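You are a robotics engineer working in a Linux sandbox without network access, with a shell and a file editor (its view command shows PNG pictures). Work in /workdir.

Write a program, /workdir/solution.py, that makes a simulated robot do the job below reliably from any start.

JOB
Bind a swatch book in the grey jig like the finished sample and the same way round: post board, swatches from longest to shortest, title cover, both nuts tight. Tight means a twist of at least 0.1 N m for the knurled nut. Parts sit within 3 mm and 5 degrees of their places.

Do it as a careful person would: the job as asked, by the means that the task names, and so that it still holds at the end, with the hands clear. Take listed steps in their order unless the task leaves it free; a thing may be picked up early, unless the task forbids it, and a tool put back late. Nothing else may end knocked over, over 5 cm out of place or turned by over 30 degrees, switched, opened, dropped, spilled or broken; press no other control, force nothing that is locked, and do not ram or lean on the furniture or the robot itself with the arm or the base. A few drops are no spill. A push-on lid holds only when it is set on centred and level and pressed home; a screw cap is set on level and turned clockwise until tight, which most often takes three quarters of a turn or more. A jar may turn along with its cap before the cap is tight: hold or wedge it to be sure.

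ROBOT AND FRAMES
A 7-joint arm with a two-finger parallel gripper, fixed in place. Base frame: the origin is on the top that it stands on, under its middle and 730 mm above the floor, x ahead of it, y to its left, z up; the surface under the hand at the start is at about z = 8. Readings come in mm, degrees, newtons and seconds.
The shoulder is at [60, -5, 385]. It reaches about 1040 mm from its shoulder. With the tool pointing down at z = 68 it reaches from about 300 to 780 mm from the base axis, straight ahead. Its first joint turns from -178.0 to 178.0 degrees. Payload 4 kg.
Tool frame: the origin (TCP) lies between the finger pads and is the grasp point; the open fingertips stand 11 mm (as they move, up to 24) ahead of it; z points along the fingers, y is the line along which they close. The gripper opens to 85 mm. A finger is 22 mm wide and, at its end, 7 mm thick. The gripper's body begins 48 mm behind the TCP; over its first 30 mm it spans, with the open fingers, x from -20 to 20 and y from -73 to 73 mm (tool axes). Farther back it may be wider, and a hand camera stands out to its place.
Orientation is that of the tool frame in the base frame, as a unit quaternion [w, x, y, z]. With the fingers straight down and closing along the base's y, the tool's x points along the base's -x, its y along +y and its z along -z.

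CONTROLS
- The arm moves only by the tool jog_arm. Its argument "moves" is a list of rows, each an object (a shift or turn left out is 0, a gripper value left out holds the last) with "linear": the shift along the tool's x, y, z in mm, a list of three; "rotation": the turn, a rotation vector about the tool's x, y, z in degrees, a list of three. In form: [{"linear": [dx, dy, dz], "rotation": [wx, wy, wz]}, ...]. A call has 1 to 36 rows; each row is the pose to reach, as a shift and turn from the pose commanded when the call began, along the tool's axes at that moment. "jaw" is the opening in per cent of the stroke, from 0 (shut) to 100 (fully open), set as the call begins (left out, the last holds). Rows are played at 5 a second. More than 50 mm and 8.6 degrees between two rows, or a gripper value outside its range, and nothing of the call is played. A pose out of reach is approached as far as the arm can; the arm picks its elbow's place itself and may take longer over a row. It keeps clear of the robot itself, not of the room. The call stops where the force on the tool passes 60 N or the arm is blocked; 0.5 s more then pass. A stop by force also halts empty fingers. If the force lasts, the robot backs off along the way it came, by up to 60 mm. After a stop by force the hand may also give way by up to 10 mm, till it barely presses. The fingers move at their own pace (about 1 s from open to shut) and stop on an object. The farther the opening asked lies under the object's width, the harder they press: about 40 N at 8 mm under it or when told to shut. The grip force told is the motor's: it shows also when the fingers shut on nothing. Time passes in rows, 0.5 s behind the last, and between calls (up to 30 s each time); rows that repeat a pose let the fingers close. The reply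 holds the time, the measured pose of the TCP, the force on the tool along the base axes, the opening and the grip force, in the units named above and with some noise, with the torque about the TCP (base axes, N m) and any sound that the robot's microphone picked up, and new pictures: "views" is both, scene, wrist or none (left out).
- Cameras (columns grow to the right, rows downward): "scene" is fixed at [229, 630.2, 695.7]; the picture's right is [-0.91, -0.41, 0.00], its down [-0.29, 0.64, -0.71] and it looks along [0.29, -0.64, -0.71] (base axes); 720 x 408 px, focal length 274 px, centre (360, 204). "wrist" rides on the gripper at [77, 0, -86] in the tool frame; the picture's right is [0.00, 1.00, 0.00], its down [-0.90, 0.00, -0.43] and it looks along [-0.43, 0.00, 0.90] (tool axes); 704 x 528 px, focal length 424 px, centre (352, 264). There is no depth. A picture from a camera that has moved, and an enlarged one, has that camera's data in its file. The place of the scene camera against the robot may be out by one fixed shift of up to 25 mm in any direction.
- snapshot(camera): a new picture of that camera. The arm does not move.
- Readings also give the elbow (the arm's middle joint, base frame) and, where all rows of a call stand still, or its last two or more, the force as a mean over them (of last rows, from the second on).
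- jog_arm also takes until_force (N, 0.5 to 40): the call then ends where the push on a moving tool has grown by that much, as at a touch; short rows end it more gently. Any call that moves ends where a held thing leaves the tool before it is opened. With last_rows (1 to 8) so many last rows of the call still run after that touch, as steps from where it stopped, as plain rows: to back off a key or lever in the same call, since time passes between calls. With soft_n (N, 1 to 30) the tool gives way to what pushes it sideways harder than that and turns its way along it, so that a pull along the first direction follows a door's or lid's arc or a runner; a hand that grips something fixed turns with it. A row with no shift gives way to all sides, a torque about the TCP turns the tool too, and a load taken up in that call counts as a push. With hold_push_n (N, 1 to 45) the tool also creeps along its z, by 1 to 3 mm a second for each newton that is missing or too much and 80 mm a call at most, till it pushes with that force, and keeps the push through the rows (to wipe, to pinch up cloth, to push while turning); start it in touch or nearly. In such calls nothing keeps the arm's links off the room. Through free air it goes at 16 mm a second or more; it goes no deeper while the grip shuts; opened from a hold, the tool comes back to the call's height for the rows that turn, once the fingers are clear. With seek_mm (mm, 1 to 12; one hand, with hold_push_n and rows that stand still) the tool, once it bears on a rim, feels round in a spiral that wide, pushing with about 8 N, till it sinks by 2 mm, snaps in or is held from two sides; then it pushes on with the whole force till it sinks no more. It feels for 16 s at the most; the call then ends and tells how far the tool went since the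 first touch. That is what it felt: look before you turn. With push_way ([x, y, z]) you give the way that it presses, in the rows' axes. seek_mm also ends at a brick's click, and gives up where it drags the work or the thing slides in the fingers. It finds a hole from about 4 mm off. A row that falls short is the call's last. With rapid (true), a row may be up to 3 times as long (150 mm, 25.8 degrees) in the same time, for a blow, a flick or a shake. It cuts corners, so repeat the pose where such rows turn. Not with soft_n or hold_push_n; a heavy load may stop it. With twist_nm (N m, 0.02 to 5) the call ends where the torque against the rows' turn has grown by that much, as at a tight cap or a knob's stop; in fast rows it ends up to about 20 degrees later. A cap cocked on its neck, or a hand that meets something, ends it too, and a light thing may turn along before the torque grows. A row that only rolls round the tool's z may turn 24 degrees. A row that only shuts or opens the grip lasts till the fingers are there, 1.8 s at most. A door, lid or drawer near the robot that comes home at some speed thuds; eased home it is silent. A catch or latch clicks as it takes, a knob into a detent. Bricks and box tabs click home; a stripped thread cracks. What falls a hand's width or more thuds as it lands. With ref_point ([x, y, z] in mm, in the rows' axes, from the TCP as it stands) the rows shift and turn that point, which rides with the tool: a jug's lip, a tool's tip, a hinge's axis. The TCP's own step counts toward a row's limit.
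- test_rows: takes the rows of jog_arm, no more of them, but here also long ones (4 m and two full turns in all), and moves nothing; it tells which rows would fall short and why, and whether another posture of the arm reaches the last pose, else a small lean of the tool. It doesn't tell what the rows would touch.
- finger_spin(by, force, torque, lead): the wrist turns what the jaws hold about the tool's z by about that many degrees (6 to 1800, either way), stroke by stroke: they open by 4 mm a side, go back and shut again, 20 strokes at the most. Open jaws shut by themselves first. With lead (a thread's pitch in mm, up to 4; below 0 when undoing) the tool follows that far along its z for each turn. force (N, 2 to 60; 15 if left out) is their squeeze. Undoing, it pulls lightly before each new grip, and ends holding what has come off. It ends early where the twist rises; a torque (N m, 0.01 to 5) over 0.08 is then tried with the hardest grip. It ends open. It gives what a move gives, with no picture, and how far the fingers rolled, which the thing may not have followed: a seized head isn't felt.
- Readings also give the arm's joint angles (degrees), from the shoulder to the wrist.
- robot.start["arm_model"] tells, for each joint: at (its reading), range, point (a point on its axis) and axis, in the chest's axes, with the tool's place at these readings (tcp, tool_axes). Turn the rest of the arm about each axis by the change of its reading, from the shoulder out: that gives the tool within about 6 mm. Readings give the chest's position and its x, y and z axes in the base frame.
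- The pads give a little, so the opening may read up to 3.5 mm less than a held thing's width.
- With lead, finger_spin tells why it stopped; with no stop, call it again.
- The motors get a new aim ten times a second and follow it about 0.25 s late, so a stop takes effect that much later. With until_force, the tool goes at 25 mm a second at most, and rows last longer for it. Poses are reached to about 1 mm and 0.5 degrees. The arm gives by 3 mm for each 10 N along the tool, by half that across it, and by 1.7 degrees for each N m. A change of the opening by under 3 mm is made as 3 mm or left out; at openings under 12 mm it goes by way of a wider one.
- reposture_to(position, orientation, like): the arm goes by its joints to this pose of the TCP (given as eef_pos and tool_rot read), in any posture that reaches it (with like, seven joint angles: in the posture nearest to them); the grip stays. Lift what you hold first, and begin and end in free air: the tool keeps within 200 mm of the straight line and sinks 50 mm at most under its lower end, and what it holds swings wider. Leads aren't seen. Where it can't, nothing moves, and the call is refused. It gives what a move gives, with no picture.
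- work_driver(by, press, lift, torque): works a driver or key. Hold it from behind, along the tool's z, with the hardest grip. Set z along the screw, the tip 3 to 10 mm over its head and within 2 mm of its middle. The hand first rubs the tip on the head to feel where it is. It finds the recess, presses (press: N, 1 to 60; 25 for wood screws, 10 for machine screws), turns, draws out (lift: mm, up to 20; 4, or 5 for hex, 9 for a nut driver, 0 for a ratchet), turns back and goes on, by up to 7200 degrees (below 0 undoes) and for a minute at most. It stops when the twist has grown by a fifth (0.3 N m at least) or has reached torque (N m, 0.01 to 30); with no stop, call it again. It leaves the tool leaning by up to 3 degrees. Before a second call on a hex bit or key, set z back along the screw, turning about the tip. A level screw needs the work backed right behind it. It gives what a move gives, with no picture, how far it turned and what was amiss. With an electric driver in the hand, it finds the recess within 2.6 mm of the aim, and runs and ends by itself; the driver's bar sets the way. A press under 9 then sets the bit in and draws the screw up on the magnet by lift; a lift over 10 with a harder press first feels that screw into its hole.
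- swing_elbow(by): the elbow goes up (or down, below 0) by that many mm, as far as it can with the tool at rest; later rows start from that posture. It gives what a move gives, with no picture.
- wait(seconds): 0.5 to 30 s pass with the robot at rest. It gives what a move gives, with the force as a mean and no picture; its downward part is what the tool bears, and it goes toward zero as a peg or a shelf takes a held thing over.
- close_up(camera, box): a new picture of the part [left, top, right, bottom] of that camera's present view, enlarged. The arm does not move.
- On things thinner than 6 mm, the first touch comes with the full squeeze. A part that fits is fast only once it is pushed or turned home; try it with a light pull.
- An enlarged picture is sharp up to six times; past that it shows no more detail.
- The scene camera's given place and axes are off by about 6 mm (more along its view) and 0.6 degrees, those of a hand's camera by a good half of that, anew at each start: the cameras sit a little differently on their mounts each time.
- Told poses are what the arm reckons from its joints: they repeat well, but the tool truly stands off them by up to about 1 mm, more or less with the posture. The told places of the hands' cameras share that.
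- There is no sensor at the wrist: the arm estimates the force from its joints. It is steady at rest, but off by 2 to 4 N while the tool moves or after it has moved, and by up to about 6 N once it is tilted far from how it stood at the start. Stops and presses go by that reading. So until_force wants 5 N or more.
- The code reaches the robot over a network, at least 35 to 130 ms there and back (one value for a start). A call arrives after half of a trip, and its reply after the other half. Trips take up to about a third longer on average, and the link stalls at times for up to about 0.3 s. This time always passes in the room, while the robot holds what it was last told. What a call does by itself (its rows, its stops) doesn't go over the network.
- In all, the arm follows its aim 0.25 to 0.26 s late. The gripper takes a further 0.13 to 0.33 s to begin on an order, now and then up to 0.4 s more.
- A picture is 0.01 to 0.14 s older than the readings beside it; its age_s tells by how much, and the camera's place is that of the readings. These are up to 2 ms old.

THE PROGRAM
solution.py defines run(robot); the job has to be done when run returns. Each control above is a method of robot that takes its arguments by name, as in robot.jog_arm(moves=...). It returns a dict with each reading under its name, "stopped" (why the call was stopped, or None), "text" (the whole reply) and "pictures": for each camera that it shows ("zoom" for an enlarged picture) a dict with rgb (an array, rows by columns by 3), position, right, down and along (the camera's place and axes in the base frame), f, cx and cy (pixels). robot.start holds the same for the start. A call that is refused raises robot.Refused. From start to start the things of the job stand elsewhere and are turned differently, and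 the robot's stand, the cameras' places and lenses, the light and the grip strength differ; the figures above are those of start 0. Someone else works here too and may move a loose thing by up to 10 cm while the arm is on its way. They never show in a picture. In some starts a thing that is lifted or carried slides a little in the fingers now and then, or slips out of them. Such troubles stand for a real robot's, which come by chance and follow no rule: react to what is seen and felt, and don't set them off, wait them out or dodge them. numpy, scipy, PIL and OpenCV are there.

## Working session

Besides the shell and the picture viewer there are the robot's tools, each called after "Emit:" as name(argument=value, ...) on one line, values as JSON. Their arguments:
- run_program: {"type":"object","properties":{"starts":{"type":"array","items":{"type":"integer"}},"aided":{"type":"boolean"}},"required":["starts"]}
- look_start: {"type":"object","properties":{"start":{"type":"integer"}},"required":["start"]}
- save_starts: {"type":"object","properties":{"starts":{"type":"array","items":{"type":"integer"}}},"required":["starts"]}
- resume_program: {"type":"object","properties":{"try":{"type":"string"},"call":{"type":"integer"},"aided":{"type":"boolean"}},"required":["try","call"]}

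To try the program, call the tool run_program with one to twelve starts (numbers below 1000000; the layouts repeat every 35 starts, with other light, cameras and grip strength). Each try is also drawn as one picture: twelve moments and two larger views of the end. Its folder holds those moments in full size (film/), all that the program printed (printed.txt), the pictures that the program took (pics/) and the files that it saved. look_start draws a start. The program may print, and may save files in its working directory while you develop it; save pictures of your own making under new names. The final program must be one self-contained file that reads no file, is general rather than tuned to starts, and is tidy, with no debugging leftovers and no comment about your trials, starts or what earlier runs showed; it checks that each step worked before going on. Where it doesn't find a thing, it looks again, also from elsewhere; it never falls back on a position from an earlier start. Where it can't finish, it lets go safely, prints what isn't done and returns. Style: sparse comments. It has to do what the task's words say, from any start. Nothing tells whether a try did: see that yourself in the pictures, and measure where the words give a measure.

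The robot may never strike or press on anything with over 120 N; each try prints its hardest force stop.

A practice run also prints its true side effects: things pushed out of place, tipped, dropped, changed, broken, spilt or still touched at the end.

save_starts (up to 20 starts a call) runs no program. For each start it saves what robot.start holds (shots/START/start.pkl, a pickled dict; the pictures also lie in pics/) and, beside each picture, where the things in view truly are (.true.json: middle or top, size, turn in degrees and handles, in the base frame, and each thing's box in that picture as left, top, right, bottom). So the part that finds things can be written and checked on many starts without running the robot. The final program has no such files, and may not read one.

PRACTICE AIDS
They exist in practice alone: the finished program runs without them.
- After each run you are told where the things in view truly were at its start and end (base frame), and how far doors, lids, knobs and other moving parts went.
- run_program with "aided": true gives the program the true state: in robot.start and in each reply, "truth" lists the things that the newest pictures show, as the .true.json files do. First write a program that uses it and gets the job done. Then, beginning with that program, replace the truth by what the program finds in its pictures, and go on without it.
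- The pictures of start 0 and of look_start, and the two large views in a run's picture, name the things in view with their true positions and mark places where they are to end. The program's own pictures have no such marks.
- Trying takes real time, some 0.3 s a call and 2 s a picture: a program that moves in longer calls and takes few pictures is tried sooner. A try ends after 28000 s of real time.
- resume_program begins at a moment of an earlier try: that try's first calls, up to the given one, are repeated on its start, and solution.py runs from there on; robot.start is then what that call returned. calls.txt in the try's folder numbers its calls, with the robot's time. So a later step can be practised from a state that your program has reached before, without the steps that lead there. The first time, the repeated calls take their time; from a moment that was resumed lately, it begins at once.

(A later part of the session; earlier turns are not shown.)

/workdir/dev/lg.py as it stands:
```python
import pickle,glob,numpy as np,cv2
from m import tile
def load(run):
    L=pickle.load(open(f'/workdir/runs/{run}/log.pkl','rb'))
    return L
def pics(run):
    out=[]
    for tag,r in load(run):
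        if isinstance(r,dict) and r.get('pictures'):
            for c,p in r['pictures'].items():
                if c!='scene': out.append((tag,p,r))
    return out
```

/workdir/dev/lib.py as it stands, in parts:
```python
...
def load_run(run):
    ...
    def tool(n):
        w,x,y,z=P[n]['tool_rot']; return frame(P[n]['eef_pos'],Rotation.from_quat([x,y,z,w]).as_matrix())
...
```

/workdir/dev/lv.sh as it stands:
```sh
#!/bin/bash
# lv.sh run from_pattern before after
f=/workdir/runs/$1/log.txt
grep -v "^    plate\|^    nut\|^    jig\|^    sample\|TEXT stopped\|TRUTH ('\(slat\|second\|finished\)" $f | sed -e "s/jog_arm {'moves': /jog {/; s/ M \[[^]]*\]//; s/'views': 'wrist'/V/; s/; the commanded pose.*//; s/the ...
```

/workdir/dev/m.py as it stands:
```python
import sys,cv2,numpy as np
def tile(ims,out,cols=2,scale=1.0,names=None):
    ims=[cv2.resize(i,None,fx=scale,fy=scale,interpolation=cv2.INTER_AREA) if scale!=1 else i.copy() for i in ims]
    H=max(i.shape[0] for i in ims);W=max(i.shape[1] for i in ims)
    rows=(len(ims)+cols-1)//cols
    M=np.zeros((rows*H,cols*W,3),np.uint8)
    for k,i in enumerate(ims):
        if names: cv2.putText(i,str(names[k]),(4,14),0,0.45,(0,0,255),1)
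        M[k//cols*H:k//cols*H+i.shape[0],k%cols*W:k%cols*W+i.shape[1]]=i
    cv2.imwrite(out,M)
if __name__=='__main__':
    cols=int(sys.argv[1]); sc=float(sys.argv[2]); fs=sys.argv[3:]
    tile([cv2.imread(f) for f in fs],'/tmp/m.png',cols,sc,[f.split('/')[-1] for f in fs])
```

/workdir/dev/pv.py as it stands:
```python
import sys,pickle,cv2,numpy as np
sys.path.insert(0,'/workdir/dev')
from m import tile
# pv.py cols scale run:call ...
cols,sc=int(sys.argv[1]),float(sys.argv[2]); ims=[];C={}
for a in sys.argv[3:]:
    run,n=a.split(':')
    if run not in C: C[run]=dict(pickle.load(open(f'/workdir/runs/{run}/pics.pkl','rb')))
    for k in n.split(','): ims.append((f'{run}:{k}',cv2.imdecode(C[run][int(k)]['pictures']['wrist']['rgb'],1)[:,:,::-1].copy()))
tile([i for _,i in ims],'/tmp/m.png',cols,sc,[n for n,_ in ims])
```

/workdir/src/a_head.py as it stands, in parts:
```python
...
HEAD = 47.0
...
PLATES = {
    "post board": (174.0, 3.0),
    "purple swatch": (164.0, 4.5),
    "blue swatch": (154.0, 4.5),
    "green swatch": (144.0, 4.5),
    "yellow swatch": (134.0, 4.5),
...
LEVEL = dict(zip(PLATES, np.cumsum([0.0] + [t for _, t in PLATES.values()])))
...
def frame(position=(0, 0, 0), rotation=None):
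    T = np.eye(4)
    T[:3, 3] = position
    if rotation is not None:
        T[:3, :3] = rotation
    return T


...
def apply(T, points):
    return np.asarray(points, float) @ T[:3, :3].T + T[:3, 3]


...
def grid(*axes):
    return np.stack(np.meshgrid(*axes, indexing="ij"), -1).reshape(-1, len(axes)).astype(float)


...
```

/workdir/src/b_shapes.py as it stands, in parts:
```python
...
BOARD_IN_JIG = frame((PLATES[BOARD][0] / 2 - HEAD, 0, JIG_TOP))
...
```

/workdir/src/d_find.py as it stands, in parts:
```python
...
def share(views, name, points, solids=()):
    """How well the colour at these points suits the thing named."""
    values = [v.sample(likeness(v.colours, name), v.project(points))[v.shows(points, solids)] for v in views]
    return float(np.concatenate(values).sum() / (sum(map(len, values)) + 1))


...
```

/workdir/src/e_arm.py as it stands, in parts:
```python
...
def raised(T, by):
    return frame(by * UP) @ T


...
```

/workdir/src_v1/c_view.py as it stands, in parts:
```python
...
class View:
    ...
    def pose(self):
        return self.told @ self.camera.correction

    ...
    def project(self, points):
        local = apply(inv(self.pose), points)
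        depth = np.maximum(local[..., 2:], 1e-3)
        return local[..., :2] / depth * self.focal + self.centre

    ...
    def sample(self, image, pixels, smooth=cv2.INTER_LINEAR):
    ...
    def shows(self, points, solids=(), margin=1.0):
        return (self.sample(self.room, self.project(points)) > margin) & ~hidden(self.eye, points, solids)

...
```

```bash
cd /workdir && dev/lv.sh 016_start15 "## drag" 0 200 1 | grep -v "TRUTH ('\(post\|title\|knurled\)\|TRUTH ('paper swatch', (1[1-6]4" | sed 's/ q \[[^]]*\]//' | grep "TRUTH\|drag\|hold_push\|TROUBLE\|TEXT\|grip\|until" | cut -c1-170 | head -50; grep -n "views" runs/016_start15/log.txt | tail -22 | cut -d: -f2 | cut -d' ' -f1 | tr '\n' ' '
```

```text
## drag [ 551.16 -104.87   30.55  180.      0.    -11.61] [-78.53  32.53   0.  ]
245 jog {16, 'until_force': 6.0} t 464.8 [551.5, -104.7, 31.8] F [-0.7, 1.3, 0.2] w 0.0 29.1 stopped in row 12: force
246 jog {29, 'hold_push_n': 8.0, 'push_way': [0.0, 0.0, 0.9999999999999999]} t 471.2 [477.7, -73.3, 33.2] F [2.8, 0.0, 9.1] w 0.0 29.1 
      TRUTH ('paper swatch', (104.0, 54.0, 4.0)) ([495.0, -58.0, 9.0], -164.0, 14, [0.0, 18.0])
## grip red swatch [ -5.     0.    18.99 180.     0.     0.  ] 0.4
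## grip red swatch [ -5.     0.    18.99 180.     0.     0.  ] 40.4
## drag [499.44 -75.95  29.58 180.     0.    -9.33] [-23.1   -9.57   0.  ]
253 jog {17, 'until_force': 6.0} t 485.1 [499.6, -76.1, 32.3] F [0.2, 0.0, 1.2] w 0.0 28.5 stopped in row 12: force
254 jog {9, 'hold_push_n': 8.0, 'push_way': [0.0, 0.0, 1.0]} t 487.6 [481.3, -85.4, 31.4] F [3.0, 3.8, 7.7] w 0.0 28.6 
      TRUTH ('paper swatch', (104.0, 54.0, 4.0)) ([487.0, -61.0, 8.0], -164.0, 13, [0.0, 17.0])
## grip red swatch [ -5.     0.    18.99 180.     0.     0.  ] 0.4
## grip red swatch [ -5.     0.    18.99 180.     0.     0.  ] 40.4
## drag [492.22 -78.62  29.34 180.     0.    -9.82] [-25.   0.   0.]
261 jog {17, 'until_force': 6.0} t 501.9 [492.8, -77.9, 32.1] F [1.0, 0.2, 0.8] w 0.0 26.4 stopped in row 13: force
262 jog {9, 'hold_push_n': 8.0, 'push_way': [0.0, 0.0, 1.0]} t 504.3 [470.7, -78.6, 32.6] F [3.7, 1.6, 12.8] w 0.0 26.3 
      TRUTH ('paper swatch', (104.0, 54.0, 4.0)) ([469.0, -61.0, 8.0], -160.0, 13, [0.0, 17.0])
## grip red swatch [ -5.     0.    18.99 180.     0.     0.  ] 0.4
## grip red swatch [ -5.     0.    18.99 180.     0.     0.  ] 40.5
## drag [474.38 -78.27  29.32 180.     0.   -10.19] [23.1  -9.57  0.  ]
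269 jog {16, 'until_force': 6.0} t 518.5 [474.3, -78.4, 32.5] F [-0.4, 0.9, 0.0] w 0.0 30.7 stopped in row 12: force
270 jog {9, 'hold_push_n': 8.0, 'push_way': [0.0, 0.0, 1.0]} t 521.0 [496.6, -87.7, 28.5] F [-4.0, 1.9, 7.9] w 0.0 30.6 
      TRUTH ('paper swatch', (104.0, 54.0, 4.0)) ([469.0, -61.0, 8.0], -161.0, 13, [0.0, 17.0])
## grip red swatch [ -5.     0.    18.99 180.     0.     0.  ] 0.4
## grip red swatch [ -5.     0.    18.99 180.     0.     0.  ] 0.4
## grip red swatch [ -5.     0.    18.99 180.     0.     0.  ] 0.4
## grip red swatch [ -5.     0.    18.99 180.     0.     0.  ] 0.5
278 jog {6, 'until_force': 6.0} t 533.7 [470.9, -65.8, 24.4] F [-0.4, 1.0, 5.6] w 66.9 1.5 
## TROUBLE ('red swatch',) the arm stopped: stopped in row 5: the held thing left the tool
      TRUTH ('paper swatch', (104.0, 54.0, 4.0)) ([468.0, -59.0, 8.0], -161.0, 13, [0.0, 17.0])
## grip red swatch [ -5.     0.    18.99 180.     0.     0.  ] 0.4
## grip red swatch [-25.     0.    18.99 180.     0.     0.  ] 4.5
## grip red swatch [-25.     0.    18.99 180.     0.     0.  ] 4.5
## grip red swatch [ -5.     0.    18.99 180.     0.     0.  ] 0.4
289 jog {6, 'until_force': 6.0} t 552.6 [469.2, -62.9, 25.5] F [-1.1, 0.2, 1.8] w 66.1 0.0 stopped in row 6: force
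## TROUBLE ('red swatch',) something is in the way beside the red swatch
## grip red swatch [ 15.     0.    18.99 180.     0.     0.  ] 4.4
## grip red swatch [-25.     0.    18.99 180.     0.     0.  ] 4.5
295 jog {6, 'until_force': 6.0} t 561.6 [450.9, -69.7, 25.8] F [-0.4, 2.3, 2.7] w 66.1 0.0 stopped in row 6: force
## TROUBLE ('red swatch',) something is in the way beside the red swatch
## grip red swatch [ 15.     0.    18.99 180.     0.     0.  ] 4.4
## grip red swatch [-37.61   0.    19.29 180.     4.     0.  ] 7.3
## drag [474.02 -76.28  30.57 180.     0.    -9.93] [23.1  -9.57  0.  ]
301 jog {16, 'until_force': 6.0} t 572.8 [473.6, -75.5, 32.5] F [0.4, 1.4, 1.9] w 0.0 31.3 stopped in row 12: force
302 jog {9, 'hold_push_n': 8.0, 'push_way': [0.0, 0.0, 0.9999999999999999]} t 575.2 [496.8, -84.9, 28.4] F [-1.0, 0.9, 5.8] w 0.0 31.4 
## grip red swatch [ -5.     0.    18.99 180.     0.     0.  ] 0.4
## grip red swatch [ -5.     0.    18.99 180.     0.     0.  ] 0.4
309 jog {6, 'until_force': 6.0} t 587.4 [469.6, -63.1, 25.5] F [0.1, 1.9, 1.9] w 66.1 0.1 stopped in row 6: force
## TROUBLE ('red swatch',) something is in the way beside the red swatch
## grip red swatch [ 15.     0.    18.99 180.     0.     0.  ] 4.4
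## grip red swatch [-25.     0.    18.99 180.     0.     0.  ] 4.5
249 250 257 258 265 266 273 274 275 276 284 285 286 287 292 293 298 305 306 307 312 313 
```

```bash
cd /workdir && python3 dev/pv.py 3 0.7 016_start15:228,249,250,273,276,287; dev/lv.sh 016_start15 "^276 " 0 12 1 | sed 's/ q \[[^]]*\]//' | cut -c1-150
```

```text
276 jog {6, 'jaw': 77.5, V} t 530.9 [472.2, -70.0, 47.1] F [-0.9, 1.1, 1.3] w 66.4 0.0 
## close red swatch [473.64 -59.39   6.32  12.81  -0.22  19.25] 0.92
277 jog {1} t 531.9 [471.6, -68.5, 38.6] F [0.3, 1.0, 1.9] w 66.4 0.0 
278 jog {6, 'until_force': 6.0} t 533.7 [470.9, -65.8, 24.4] F [-0.4, 1.0, 5.6] w 66.9 1.5 
279 jog {1} t 534.5 [470.6, -65.1, 25.0] F [-0.3, 2.1, 2.9] w 66.4 0.1 
280 jog {5, 'jaw': 56.9} t 536.8 [471.1, -65.4, 26.8] F [1.4, 0.4, 6.1] w 54.0 29.9 
281 jog {6} t 538.2 [470.3, -64.8, 79.9] F [-0.5, 1.8, 0.7] w 48.7 0.0 stopped in row 5: the held thing left the tool
## TROUBLE ('red swatch',) the arm stopped: stopped in row 5: the held thing left the tool
282 jog {3} t 539.5 [472.5, -68.7, 100.1] F [-0.2, 0.3, -0.5] w 48.7 0.2 
283 jog {2} t 540.5 [472.0, -68.8, 135.4] F [-0.2, 0.4, -0.3] w 48.7 0.2 
284 jog {8, 'jaw': 100.0, V} t 542.8 [450.3, -64.6, 230.7] F [0.8, 1.9, 0.6] w 84.8 0.0 
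      TRUTH ('paper swatch', (104.0, 54.0, 4.0)) ([468.0, -59.0, 8.0], -161.0, 13, [0.0, 17.0])
      TRUTH ('knurled nut', (20.0, 19.0, 11.0)) ([485.0, -20.0, 6.0], 170.0, 0, [0.0, 11.0])
```

View /tmp/m.png

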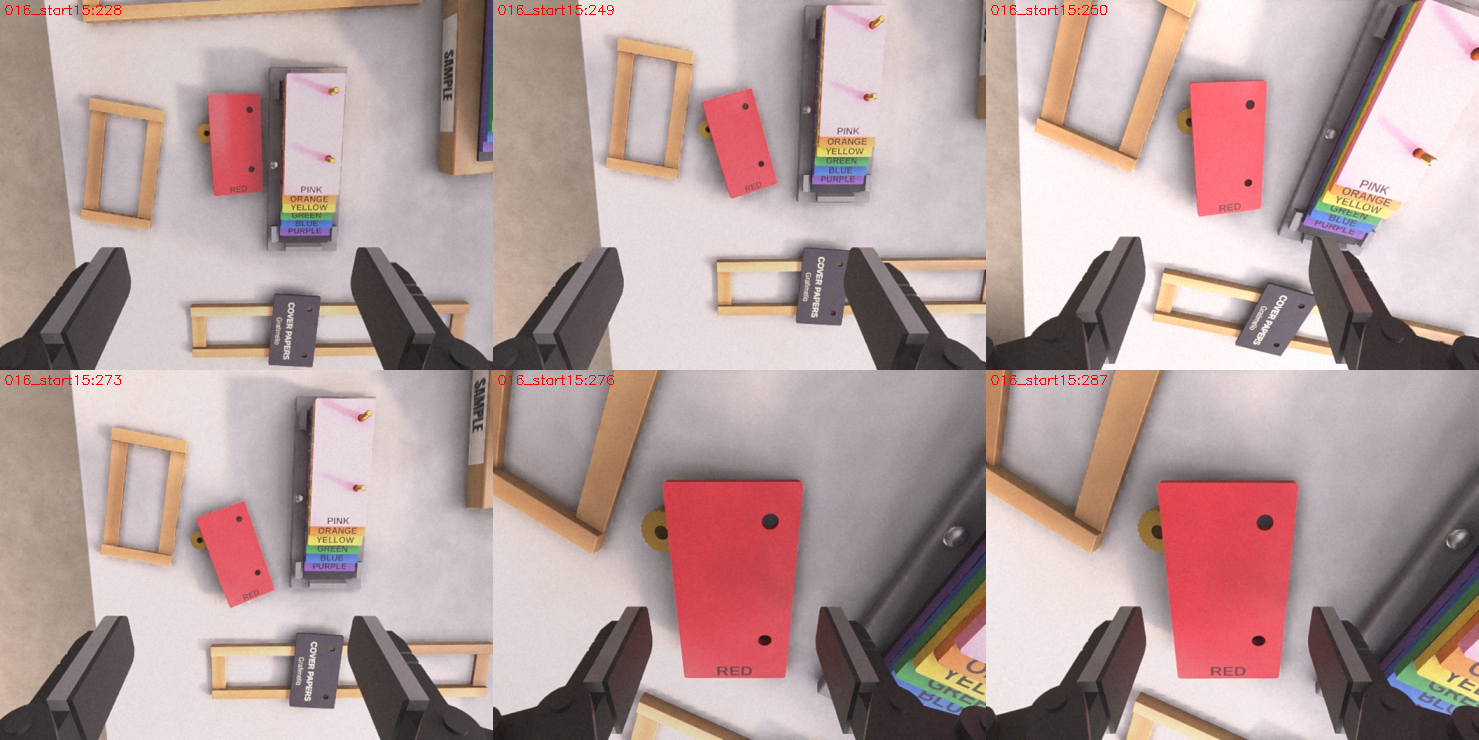

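```bash
cd /workdir && cat > dev/ev.sh <<'E'
#!/bin/bash
# ev.sh run from to : compact event view between call numbers
awk -v a=$2 -v b=$3 '/^[0-9]+ /{n=$1} n>=a && n<=b' /workdir/runs/$1/log.txt | grep -v "^    plate\|^    nut\|^    jig\|^    sample\|TEXT stopped\|TRUTH ('\(slat\|second\|finished\)" | sed -e "s/jog_arm {'moves': /{/; s/ M \[[^]]*\]//; s/'views': 'wrist'/V/; s/; the commanded pose.*//; s/the force on the tool changed by as much as was asked/force/; s/ q \[[^]]*\]//; s/ t [0-9.]* / /; s/'until_force'/uf/; s/'jaw'/jaw/; s/^ *TRUTH/  T/; s/\.0\([],)]\)/\1/g; s/  */ /g; s/, 'push_way[^]]*\]//" | grep -v "${4:-XXXX}" | cut -c1-150
E
chmod +x dev/ev.sh; for r in 19 20 22; do echo == $r; grep -B12 -A14 "## drag" runs/016_start$r/log.txt | grep "TRUTH ('paper\|## hover\|## drag\|hold_push\|## close" | sed -e "s/ M \[[^]]*\]//; s/ q \[[^]]*\]//" | cut -c1-170; done; grep -n "TROUBLE ('pink" runs/016_start19/log.txt | head -1;  dev/lv.sh 016_start19 "TROUBLE ('pink" 40 3 1 | sed 's/ q \[[^]]*\]//' | grep "##\|TRUTH"
```

```text
== 19
      TRUTH ('paper swatch', (154.0, 54.0, 4.0)) ([491.0, 140.0, 18.0], 179.0, 0, [16.0, 20.0])
      TRUTH ('paper swatch', (134.0, 54.0, 4.0)) ([501.0, 139.0, 27.0], 180.0, 0, [25.0, 29.0])
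## hover orange swatch [491.35 195.48   4.99 -11.    -0.06  -0.05] 0.96
## drag [476.35 196.35  33.07 180.     0.    25.87] [42.43 42.43  0.  ]
138 jog_arm {'moves': 21, 'hold_push_n': 8.0, 'push_way': [0.0, 0.0, 0.9999999999999999]} t 293.2 [519.0, 238.1, 28.2] F [-2.6, -3.2, 8.3] w 0.0 17.6 
      TRUTH ('paper swatch', (124.0, 54.0, 4.0)) ([510.0, 231.0, 2.0], 177.0, 0, [0.0, 5.0])
== 20
## hover pink swatch [490.99 144.79   5.18 -10.08   0.28   0.82] 0.9
## drag [481.   145.44  33.34 180.     0.    19.6 ] [ 0. 40.  0.]
187 jog_arm {'moves': 14, 'hold_push_n': 8.0, 'push_way': [0.0, 0.0, 1.0]} t 376.3 [482.7, 186.6, 28.4] F [0.0, -1.5, 8.6] w 0.0 13.8 
      TRUTH ('paper swatch', (114.0, 54.0, 4.0)) ([485.0, 173.0, 2.0], -174.0, 0, [0.0, 5.0])
== 22
## hover purple swatch [521.62 217.17   0.26   0.14  -0.1    0.7 ] 0.86
## drag [486.62 216.73  28.39 180.     0.    27.5 ] [-17.68  17.68   0.  ]
66 jog_arm {'moves': 9, 'hold_push_n': 8.0, 'push_way': [0.0, 0.0, 1.0]} t 150.3 [471.1, 233.8, 28.4] F [3.3, -1.4, 7.8] w 0.0 14.6 
      TRUTH ('paper swatch', (164.0, 54.0, 4.0)) ([470.0, 233.0, 2.0], 179.0, 0, [0.0, 5.0])
736:## TROUBLE ('pink swatch',) the pink swatch does not lie in its place
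      TRUTH ('paper swatch', (114.0, 54.0, 4.0)) ([481.0, 184.0, 86.0], 180.0, 0, [83.0, 88.0])
## held pink swatch [ -11.63    0.03   18.98 -179.99   -4.01   -0.06] 0.62
## posts [-0.22  0.22  0.    0.    0.   -0.32] 0.85 [-0.26  0.24  0.   -0.   -0.   -0.28] 0.84 60
      TRUTH ('paper swatch', (114.0, 54.0, 4.0)) ([511.0, 139.0, 63.0], 180.0, 0, [60.0, 65.0])
## held pink swatch [-11.5    0.03  18.94 179.96  -3.89  -0.08] 0.53
      TRUTH ('paper swatch', (114.0, 54.0, 4.0)) ([510.0, 140.0, 50.0], 180.0, 0, [48.0, 53.0])
## held pink swatch [-11.38  -0.04  18.81 179.91  -3.76   0.01] 0.64
## holes at [40.1  39.95] [-0.13  0.03 40.   -0.11 -0.14  0.12]
## left 0.7155019601205908
      TRUTH ('paper swatch', (164.0, 54.0, 4.0)) ([485.0, 140.0, 13.0], 180.0, 0, [11.0, 15.0])
      TRUTH ('paper swatch', (154.0, 54.0, 4.0)) ([491.0, 140.0, 18.0], 179.0, 0, [15.0, 20.0])
      TRUTH ('paper swatch', (144.0, 54.0, 4.0)) ([495.0, 140.0, 22.0], 179.0, 0, [20.0, 24.0])
      TRUTH ('paper swatch', (134.0, 54.0, 4.0)) ([501.0, 139.0, 27.0], 180.0, 0, [24.0, 29.0])
      TRUTH ('paper swatch', (124.0, 54.0, 4.0)) ([505.0, 139.0, 31.0], 180.0, 0, [29.0, 33.0])
      TRUTH ('paper swatch', (114.0, 54.0, 4.0)) ([511.0, 140.0, 36.0], 180.0, 0, [33.0, 38.0])
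## seated pink swatch [ 0.63  0.13  0.42  0.   -0.21 -0.21] 0.35
## pressed 0.01666911692645101
      TRUTH ('paper swatch', (134.0, 54.0, 4.0)) ([501.0, 140.0, 27.0], 180.0, 0, [24.0, 29.0])
## seated pink swatch [ 0.71  0.37  0.47  0.14 -0.08 -0.17] 0.32
## TROUBLE ('pink swatch',) the pink swatch does not lie in its place
```

```bash
cd /workdir && awk 'NR>=715 && NR<=740' runs/016_start19/log.txt | cut -c1-150 | grep -v TRUTH; grep -h "## seated" runs/01[456]*/log.txt | awk '{print $3, $NF}' | sort -k1,1 -k2n | awk '{a[$1]=a[$1]" "$2} END{for(k in a) print k, substr(a[k],1,90)}'
```

```text
    plate pink swatch [520.68 139.43  33.92   0.    -0.21  -0.15] 0.35 [0.84, 0.93, 0.95, 0.95, 0.74, 0.0] 0.16
    plate pink swatch [520.69 139.43  34.07   0.01  -0.35  -0.15] 0.35 [0.84, 0.93, 0.95, 0.95, 0.74, 0.0] 0.16
    plate pink swatch [520.69 139.43  34.07   0.02  -0.35  -0.15] 0.35 [0.84, 0.93, 0.95, 0.95, 0.74, 0.0] 0.16
## seated pink swatch [ 0.63  0.13  0.42  0.   -0.21 -0.21] 0.35
    plate pink swatch [520.69 139.43  34.07   0.02  -0.35  -0.15] 0.35 [0.84, 0.93, 0.95, 0.95, 0.74, 0.0] 0.16
    plate pink swatch [520.7  139.41  34.17  -1.42  -0.13  -0.16] 0.32 [0.84, 0.69, 0.95, 0.95, 0.74, 0.0] 0.16
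184 jog_arm {'moves': 7, 'jaw': 0.0} t 383.9 [521.0, 126.0, 132.8] F [0.5, -2.3, -1.3] M [0.39, 0.1, -0.08] w 0.0 21.8 q [17, 43, 3, 99, -3, 38, -12] 
185 jog_arm {'moves': 2} t 385.0 [521.3, 126.2, 85.1] F [2.7, -2.4, -2.0] M [0.27, 0.35, -0.11] w 0.0 21.9 q [17, 49, 2, 100, -3, 32, -12] 
186 jog_arm {'moves': 14, 'until_force': 12.0} t 388.4 [521.5, 126.3, 61.7] F [0.5, -1.5, 3.1] M [0.23, 0.19, 0.04] w 0.0 18.3 q [17, 51, 2, 100, -4, 
## pressed 0.01666911692645101
187 jog_arm {'moves': 2} t 389.4 [520.9, 126.1, 110.4] F [0.5, 0.8, -0.8] M [-0.02, 0.1, -0.08] w 0.0 21.7 q [17, 46, 3, 100, -3, 35, -12] 
188 jog_arm {'moves': 5, 'jaw': 100.0, 'views': 'wrist'} t 391.1 [511.0, 139.2, 133.9] F [1.2, 0.5, -1.3] M [0.03, 0.19, -0.24] w 85.1 0.6 q [22, 40, 
    plate pink swatch [520.75 139.66  33.97   0.14  -0.08  -0.11] 0.32 [0.59, 0.93, 0.95, 0.95, 0.71, 0.0] 0.17
    plate pink swatch [520.76 139.67  34.1    0.31  -0.18  -0.12] 0.32 [0.66, 0.93, 0.95, 0.95, 0.69, 0.0] 0.17
    plate pink swatch [520.75 139.67  34.09   0.35  -0.19  -0.12] 0.31 [0.56, 0.93, 0.95, 0.95, 0.69, 0.0] 0.17
## seated pink swatch [ 0.71  0.37  0.47  0.14 -0.08 -0.17] 0.32
    plate pink swatch [520.76 139.67  34.1    0.32  -0.19  -0.12] 0.31 [0.59, 0.93, 0.95, 0.95, 0.69, 0.0] 0.17
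    plate pink swatch [520.78 139.67  34.11   0.32  -0.17  -0.12] 0.33 [0.75, 0.93, 0.95, 0.95, 0.68, 0.0] 0.17
## TROUBLE ('pink swatch',) the pink swatch does not lie in its place
189 jog_arm {'moves': 2} t 393.6 [508.7, 139.2, 152.9] F [1.3, -1.3, -0.2] M [0.26, 0.25, -0.04] w 85.1 0.0 q [23, 37, 6, 109, -2, 26, -17] 
190 jog_arm {'moves': 5, 'jaw': 100.0, 'views': 'wrist'} t 395.3 [491.4, 139.0, 229.3] F [2.1, -1.2, -1.8] M [0.18, 0.2, -0.05] w 85.1 0.0 q [30, 24, 
orange  0.72 0.73 0.75 0.79 0.79 0.8 0.8 0.81 0.81 0.82 0.82 0.82 0.82 0.82 0.83 0.83 0.83 0.84 0
purple  0.76 0.77 0.77 0.78 0.78 0.78 0.79 0.8 0.8 0.8 0.8 0.8 0.81 0.81 0.82 0.82 0.83 0.83 0.83
red  0.76 0.78 0.78 0.79 0.79 0.79 0.79 0.8 0.8 0.81 0.81 0.82 0.82 0.82 0.82 0.82 0.83 0.84 0
yellow  0.76 0.79 0.8 0.8 0.8 0.8 0.8 0.81 0.81 0.81 0.81 0.82 0.82 0.82 0.82 0.82 0.82 0.82 0.83
pink  0.32 0.35 0.35 0.35 0.35 0.36 0.37 0.38 0.39 0.39 0.4 0.42 0.46 0.61 0.62 0.67 0.68 0.7 0
title  0.58 0.6 0.63 0.64 0.64 0.65 0.68 0.68 0.69 0.69 0.69 0.72 0.72 0.73 0.75 0.76 0.76 0.77 
post  0.71 0.74 0.75 0.76 0.78 0.79 0.79 0.8 0.81 0.82 0.83 0.85 0.85 0.87 0.87 0.87 0.88 0.88 
green  0.77 0.77 0.78 0.78 0.78 0.78 0.78 0.78 0.79 0.79 0.79 0.79 0.79 0.79 0.8 0.8 0.8 0.8 0.8
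blue  0.68 0.75 0.76 0.78 0.78 0.78 0.78 0.79 0.79 0.8 0.8 0.8 0.8 0.8 0.81 0.81 0.81 0.82 0.83
```

```bash
cd /workdir && cat > dev/t_col.py <<'E'
from lib import *
# colours of each plate in logged views (by fitted poses in the log)
import re,collections
R=collections.defaultdict(list)
for d in sorted(glob.glob('/workdir/runs/01[456]_*')):
    run=os.path.basename(d)
    try: P,view,jig,sample,log=load_run(run)
    except Exception as e: continue
    n=0
    for l in log.splitlines():
        m=re.match(r'(\d+) ',l)
        if m: n=int(m.group(1))
        m=re.match(r'## (hover|close|seated|held) (pink swatch|yellow swatch|orange swatch|title cover) \[(.*?)\] ([\d.]+)',l)
        if m and n in P:
            kind,name=m.group(1),m.group(2); c=np.array(m.group(3).split(),float); T=frame(c[:3],Rotation.from_euler('xyz',c[3:],degrees=True).as_matrix())
            v=view(n)
            if kind=='seated': T=raised(jig@BOARD_IN_JIG,LEVEL[name])@T
            if kind=='held': T=v.tool@inv(T)
            L,t=PLATES[name]; face=apply(T,grid(np.linspace(HEAD-L+5,HEAD-5,12),[-24,-21,-9,24],[t])); ok=v.shows(face)
            if ok.sum()<5: continue
            px=v.project(face)[ok]; h,s,val=[np.median(v.sample(x,px)) for x in v.colours]
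            R[name].append((share([v],name,face),run,n,kind,float(m.group(4)),h,s,val,np.median(v.sample(v.rgb,px),0)))
for name,r in R.items():
    r.sort(key=lambda x:x[0]); print(name,len(r),np.percentile([x[0] for x in r],[1,5,10,25,50]))
    for x in r[:40:4]: print('  %.2f %s %d %s q=%.2f h=%.0f s=%.2f v=%.2f'%x[:8],x[8])
E
cd dev && python3 t_col.py
```

```text
yellow swatch 142 [0.83 0.89 0.97 0.98 0.98]
  0.79 014_start10 89 held q=0.77 h=62 s=0.16 v=0.94 [207.   195.   162.25]
  0.87 014_start10 91 held q=0.76 h=65 s=0.30 v=1.06 [211.48 198.   148.83]
  0.91 014_start7 89 held q=0.75 h=64 s=0.17 v=1.06 [253.86 253.44 209.9 ]
  0.97 016_start20 128 held q=0.86 h=57 s=0.55 v=1.06 [253.53 230.9  100.49]
  0.97 015_start16 93 held q=0.93 h=63 s=0.47 v=1.07 [233.72 224.8  119.03]
  0.97 014_start11 92 held q=0.90 h=57 s=0.54 v=1.03 [210.27 212.87 106.68]
  0.97 014_start1 91 held q=0.83 h=61 s=0.28 v=1.00 [225.43 227.   164.71]
  0.97 014_start1 93 held q=0.83 h=62 s=0.29 v=1.01 [240.19 241.41 172.8 ]
  0.97 015_start1 96 held q=0.80 h=62 s=0.28 v=1.01 [242.39 243.71 178.1 ]
  0.98 014_start9 101 held q=0.77 h=63 s=0.38 v=1.04 [221.28 211.81 131.46]
orange swatch 158 [0.8  0.88 0.91 0.94 0.97]
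  0.78 015_start16 110 held q=0.79 h=30 s=0.35 v=1.04 [225.95 166.57 131.9 ]
  0.82 014_start7 108 held q=0.77 h=51 s=0.31 v=1.04 [226.86 209.46 149.67]
  0.88 016_start18 167 close q=0.82 h=26 s=0.71 v=0.98 [210.15 127.07  67.59]
  0.89 015_start10 108 held q=0.80 h=52 s=0.31 v=0.93 [218.02 198.   142.75]
  0.91 014_start10 110 held q=0.79 h=43 s=0.45 v=1.05 [217.49 175.88 109.16]
  0.92 014_start11 116 held q=0.85 h=32 s=0.58 v=1.07 [221.63 166.46  99.  ]
  0.93 014_start9 125 held q=0.85 h=40 s=0.50 v=1.07 [233.   181.01 113.66]
  0.93 016_start18 173 held q=0.81 h=38 s=0.57 v=1.05 [233.85 182.41 107.93]
  0.93 016_start23 121 held q=0.87 h=34 s=0.59 v=1.02 [247.83 169.13  88.53]
  0.94 016_start18 175 held q=0.86 h=39 s=0.58 v=1.13 [239.48 186.56 107.92]
pink swatch 164 [0.18 0.21 0.53 0.74 0.83]
  0.17 016_start19 183 seated q=0.35 h=-172 s=0.11 v=1.26 [254.94 254.41 254.97]
  0.18 016_start19 188 seated q=0.32 h=-165 s=0.11 v=1.23 [254.8  251.47 254.45]
  0.21 016_start19 217 seated q=0.39 h=-172 s=0.10 v=1.22 [254.97 254.15 254.79]
  0.31 016_start19 242 seated q=0.46 h=-136 s=0.10 v=1.17 [254.95 240.15 254.39]
  0.52 016_start20 172 hover q=0.69 h=-72 s=0.12 v=1.12 [254.84 215.16 238.16]
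  0.55 016_start19 166 hover q=0.66 h=174 s=0.08 v=1.16 [255.   254.32 255.  ]
  0.59 015_start16 139 seated q=0.62 h=-82 s=0.09 v=1.11 [254.73 223.15 254.49]
  0.68 016_start23 150 seated q=0.68 h=-60 s=0.12 v=1.02 [223.15 179.65 200.05]
  0.71 016_start15 187 hover q=0.69 h=-82 s=0.07 v=1.04 [229.53 204.95 217.9 ]
  0.73 016_start15 200 close q=0.65 h=-87 s=0.06 v=1.04 [230.53 207.6  219.77]
title cover 148 [0.97 0.97 0.98 0.98 0.98]
  0.97 014_start2 166 held q=0.79 h=-114 s=0.08 v=0.48 [89.95 86.55 98.42]
  0.97 014_start2 181 held q=0.84 h=-113 s=0.08 v=0.48 [88.94 85.49 97.37]
  0.97 014_start2 176 held q=0.81 h=-114 s=0.08 v=0.48 [88.27 85.72 96.68]
  0.98 014_start10 166 held q=0.89 h=-83 s=0.08 v=0.45 [91.65 80.65 88.21]
  0.98 016_start17 208 held q=0.77 h=-107 s=0.10 v=0.48 [88.   82.49 95.61]
  0.98 016_start20 251 held q=0.85 h=-116 s=0.10 v=0.42 [84.03 78.94 88.36]
  0.98 016_start23 195 held q=0.79 h=-115 s=0.15 v=0.40 [72.94 65.9  72.71]
  0.98 014_start8 166 held q=0.86 h=-119 s=0.12 v=0.43 [80.37 76.28 88.95]
  0.98 015_start1 171 held q=0.73 h=-96 s=0.12 v=0.40 [88.05 82.08 94.91]
  0.98 014_start10 157 hover q=0.93 h=-88 s=0.10 v=0.38 [83.   73.97 81.02]
```

```bash
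cd /workdir && grep -n "TROUBLE (1" runs/016_start17/log.txt | head -3; n=$(awk '/^[0-9]+ /{n=$1} /TROUBLE \(1/{print n; exit}' runs/016_start17/log.txt); echo $n; dev/ev.sh 016_start17 $n $((n+62)) "T ('\(paper\|post\|title\)"
```

```text
960:## TROUBLE (1,) the arm stopped: INJECTED the held thing left the tool
1083:## TROUBLE (1,) the fingers missed the nut
1229:## TROUBLE (1,) the arm stopped: stopped in row 1: the held thing left the tool; the commanded pose is now the measured one
285
285 {3, jaw: 16.3} [523, 116.6, 105.3] F [-0.3, -2.3, -0.1] w 13.6 0.0 
## TROUBLE (1,) the arm stopped: INJECTED the held thing left the tool
286 {2} [524.7, 124.7, 123.7] F [-0.4, -1.3, -0.6] w 13.6 0.1 
287 {1} [524.5, 124.5, 135.4] F [-0.1, -1.1, 0.5] w 13.6 0.1 
288 {8, jaw: 70.4, V} [445.2, 74.5, 112.5] F [-0.4, 0.3, 2.5] w 59.8 0.1 
 T ('knurled nut', (20, 19, 11)) ([524, 107, 51], 33, 180, [45, 56])
289 {5, jaw: 70.4, V} [489.9, 74.8, 112.9] F [-1.1, -0.6, 1.6] w 59.8 0.0 
 T ('knurled nut', (20, 19, 11)) ([551, 75, 51], -35, 0, [45, 56])
## screwed [ 1.18 -1.2 11.09 -0.05 0.02 0. ] 0.21
290 {1} [489.2, 74.7, 135.2] F [-0.5, -0.2, 1.8] w 59.8 0.1 
291 {6, jaw: 100, V} [502.6, 116.1, 229.6] F [0.5, -0.8, 0.7] w 85.0 0.0 
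## nut take [525.09 106.49 71.79 180. 0. 3.52] 2.2
292 {6, jaw: 77.5, V} [523.9, 105.7, 181.2] F [0.1, -0.3, 2.8] w 66.1 0.0 
## hover nut [525.16 106.46 50.95 -0. 0.01 -0. ] 0.9
## nut take [525.16 106.46 71.83 180. 0. 3.52] 2.1
293 {3, jaw: 42.3} [524.2, 105.8, 130.9] F [-0.7, 0.9, 0.8] w 36.0 0.1 
294 {4, V} [524.6, 105.8, 99.4] F [-0.2, -0.8, 0.9] w 36.0 0.1 
## close nut [525.16 106.62 51.06 -0.09 0.32 -0. ] 0.9
295 {3, jaw: 35.2} [525.3, 106, 89.5] F [-1.6, -0.6, 1] w 30.1 0.1 
296 {8, uf: 6.0} [525, 106.5, 71.6] F [0.8, -1.9, 1.3] w 30.1 0.1 
297 {5, jaw: 16.3} [525.1, 106.5, 71.8] F [0.8, -2, 1.7] w 19.6 30.5 
298 {4} [524.9, 106.5, 110.3] F [-0.9, 0.3, 0.8] w 19.6 30.6 
## yaw [489.89 75.25 56.9 0. 0. 14.88] 0.0
299 {5, V} [490, 74.8, 109.4] F [-0.8, 0.7, 1.1] w 19.6 30.1 
 T ('knurled nut', (20, 19, 11)) ([489, 74, 89], 45, 180, [83, 94])
## held nut [ -0. 0.26 20.8 179.99 -0.79 0.15] 0.91
## posts [0.56 0.01 0. 0. 0. 0.12] 0.89 [-0.02 -0.12 0. -0. -0. 0.12] 0.82 17
300 {5, V} [490.1, 74.7, 85.2] F [-1, 1.1, 1.3] w 19.6 30.2 
 T ('knurled nut', (20, 19, 11)) ([489, 74, 64], 45, 179, [59, 70])
## held nut [ -0.1 0.26 20.76 179.99 -1.01 0.15] 0.88
301 {2} [489.4, 75, 81.6] F [-1.1, 1, 1.2] w 19.6 30.2 
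302 {8, uf: 6.0} [489.8, 75.6, 72.5] F [-1, 0, 1.4] w 19.6 30.6 
303 {4, V} [489.9, 75.7, 72.6] F [-0.9, 0.3, 1.5] w 19.6 30.3 
 T ('knurled nut', (20, 19, 11)) ([551, 75, 51], -35, 0, [45, 56])
 T ('knurled nut', (20, 19, 11)) ([489, 75, 52], 45, 179, [46, 57])
## held nut [ -0.03 0.27 20.74 180. -0.66 0.15] 0.87
## nut at [ 0.52 0.42 -4.71 0.01 -0.39 0.16]
304 {3} [489.9, 75.6, 87] F [-0.1, -0.3, 1.3] w 19.6 29.8 
## yaw [520.95 103.19 45.5 0. 0. -45.12] 0.6
305 {1} [489.2, 75.5, 112.8] F [0.3, -0.2, 1] w 19.6 30.3 
306 {11} [520.9, 102.9, 110] F [-1.4, -1.3, 1.2] w 19.6 30.4 
307 {2} [520.8, 102.5, 86.9] F [-0.8, 0, 0.6] w 19.6 29.9 
308 {9, uf: 6.0} [521.1, 102.6, 71.6] F [-1.6, -1.9, 4.7] w 19.6 30.2 
309 {5, jaw: 39.9} [521, 102.6, 69.6] F [-0.4, -0.6, 1] w 34.3 0.0 
310 {2} [520.6, 103.4, 85.1] F [0, -0.7, 1.1] w 34.3 0.2 
311 {1} [519.6, 103.2, 120.4] F [0, -0.1, 1.7] w 34.3 0.2 
312 {8, jaw: 42.3} [481.5, 142.4, 114] F [0.8, -1.8, 1.3] w 34.3 0.1 
313 {4, V} [497.1, 126, 91.2] F [0.2, -1.4, 0.2] w 34.3 0.0 
 T ('knurled nut', (20, 19, 11)) ([521, 103, 51], -14, 180, [45, 56])
## close nut [ 521.3 102.64 51.18 -179.92 0.39 134.88] 0.91
314 {3, jaw: 35.2} [502.6, 120.8, 84.7] F [-0.4, -0.8, 0.5] w 30.4 0.2 
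315 {8, uf: 6.0} [512.4, 111.6, 71.8] F [-0.7, 0, 1.8] w 30.4 0.0 
316 {5, jaw: 16.3} [512.4, 111.7, 71.7] F [-0.7, 0, 2] w 19.2 31.1 
317 {4} [512.3, 111.4, 110.4] F [0.3, -0.3, -0.2] w 19.2 31.1 
## yaw [520.95 103.19 45.5 0. 0. -45.12] 0.6
318 {1} [512.2, 111.6, 112.1] F [0.4, 0.3, -0.2] w 19.2 30.5 
319 {1} [511.2, 112.1, 109.8] F [0.6, 0.6, 0] w 19.2 30.3 
320 {2} [511.5, 111.1, 87.4] F [-0.2, 0.2, 0.3] w 19.2 30.2 
321 {9, uf: 6.0} [511.8, 112.2, 71.7] F [-1.3, -1, 4.8] w 19.2 29.9 
322 {5, jaw: 39.9} [511.8, 112.3, 71.7] F [-0.3, -1, 0.3] w 34.3 0.0 
323 {2} [511.7, 111.8, 85.2] F [-0.5, -0.9, 0.5] w 34.3 0.1 
324 {1} [494.3, 129.4, 110] F [0.7, -0.3, 1.7] w 34.3 0.0 
325 {2, jaw: 42.3} [481.2, 141.8, 113.5] F [1.7, 0, 0.7] w 37.1 0.0 
326 {4, V} [497.5, 125.9, 91.6] F [0, -1, 1.3] w 37.1 0.1 
 T ('knurled nut', (20, 19, 11)) ([551, 75, 51], -35, 0, [45, 56])
 T ('knurled nut', (20, 19, 11)) ([521, 103, 51], -8, 180, [45, 56])
## close nut [ 521.19 102.99 51.13 -179.87 -0.05 134.88] 0.92
327 {3, jaw: 35.2} [502.6, 120.3, 84.5] F [0.7, -0.6, 0.3] w 30.4 0.1 
328 {8, uf: 6.0} [512.4, 112.7, 72] F [0.7, -1.1, 0.5] w 30.4 0.0 
329 {5, jaw: 16.3} [512.4, 112.8, 72] F [0.5, -1, 0.6] w 18.9 24.0 
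330 {4} [512.1, 112.8, 110] F [-1.1, -1, 0.9] w 18.9 24.0 
## yaw [520.95 103.19 45.5 0. 0. -45.12] 0.6
331 {1} [512, 112.5, 112.3] F [-1, -0.2, 0.8] w 18.9 24.7 
332 {15} [536.3, 88.6, 107.2] F [-1.1, 1, 1.4] w 18.9 24.3 
333 {2} [535.9, 88.4, 84] F [-1.1, 1.1, 2.1] w 18.9 24.1 
334 {9, uf: 6.0} [536.3, 88.5, 70.1] F [-1.4, 0.1, 4.4] w 18.9 23.9 stopped in row 9: force
335 {5, jaw: 39.9} [536.3, 88.5, 70.1] F [-1.3, 0.1, 3.6] w 34.3 0.1 
336 {2} [536.2, 88.7, 85.4] F [0, 1.7, 2.7] w 34.3 0.0 
337 {1} [553.4, 70.9, 110] F [-0.3, 0.7, 1.9] w 34.3 0.0 
338 {14, jaw: 42.3} [481.3, 141.6, 113.9] F [0.4, -0.6, 0.5] w 37.1 0.0 
339 {4, V} [498, 125.9, 91.5] F [0.9, 0.1, 0.1] w 37.1 0.0 
 T ('knurled nut', (20, 19, 11)) ([524, 106, 55], 45, 90, [42, 67])
## close nut [517.87 108.17 62.81 0.67 -69.52 -44.26] 0.45
340 {3, jaw: 35.2} [498.5, 125.4, 90.8] F [0.5, -0.5, 0.6] w 30.4 0.0 
341 {8, uf: 6.0} [508.6, 116.4, 78] F [-0.2, -2, 2] w 30.4 0.1 
342 {5, jaw: 16.3} [508.6, 116.8, 78.3] F [0.1, -1.8, 1.9] w 14.0 0.0 
## TROUBLE (1,) the fingers missed the nut
343 {3} [499, 126.5, 92.3] F [-0.5, -0.9, 2.3] w 14.0 0.1 
344 {2} [498.8, 126.8, 135.4] F [0.7, -0.6, 0.4] w 14.0 0.1 
345 {12, jaw: 70.4, V} [445.6, 75.8, 113] F [-1, 0.4, 1.1] w 59.5 0.0 
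 T ('knurled nut', (20, 19, 11)) ([551, 75, 51], -35, 0, [45, 56])
 T ('knurled nut', (20, 19, 11)) ([525, 101, 55], 64, 90, [42, 67])
346 {5, jaw: 70.4, V} [490.6, 75.5, 113.1] F [-0.8, -0.1, 0.9] w 59.5 0.0 
## screwed [ 1.08 -1. 10.5 -0.05 0.04 -0. ] 0.25
347 {1} [490.1, 75.6, 135.2] F [-0.5, 0.3, 1.5] w 59.5 0.0 
## nut take [517.87 108.17 78.39 180. 0. -43.55] 0.6
```

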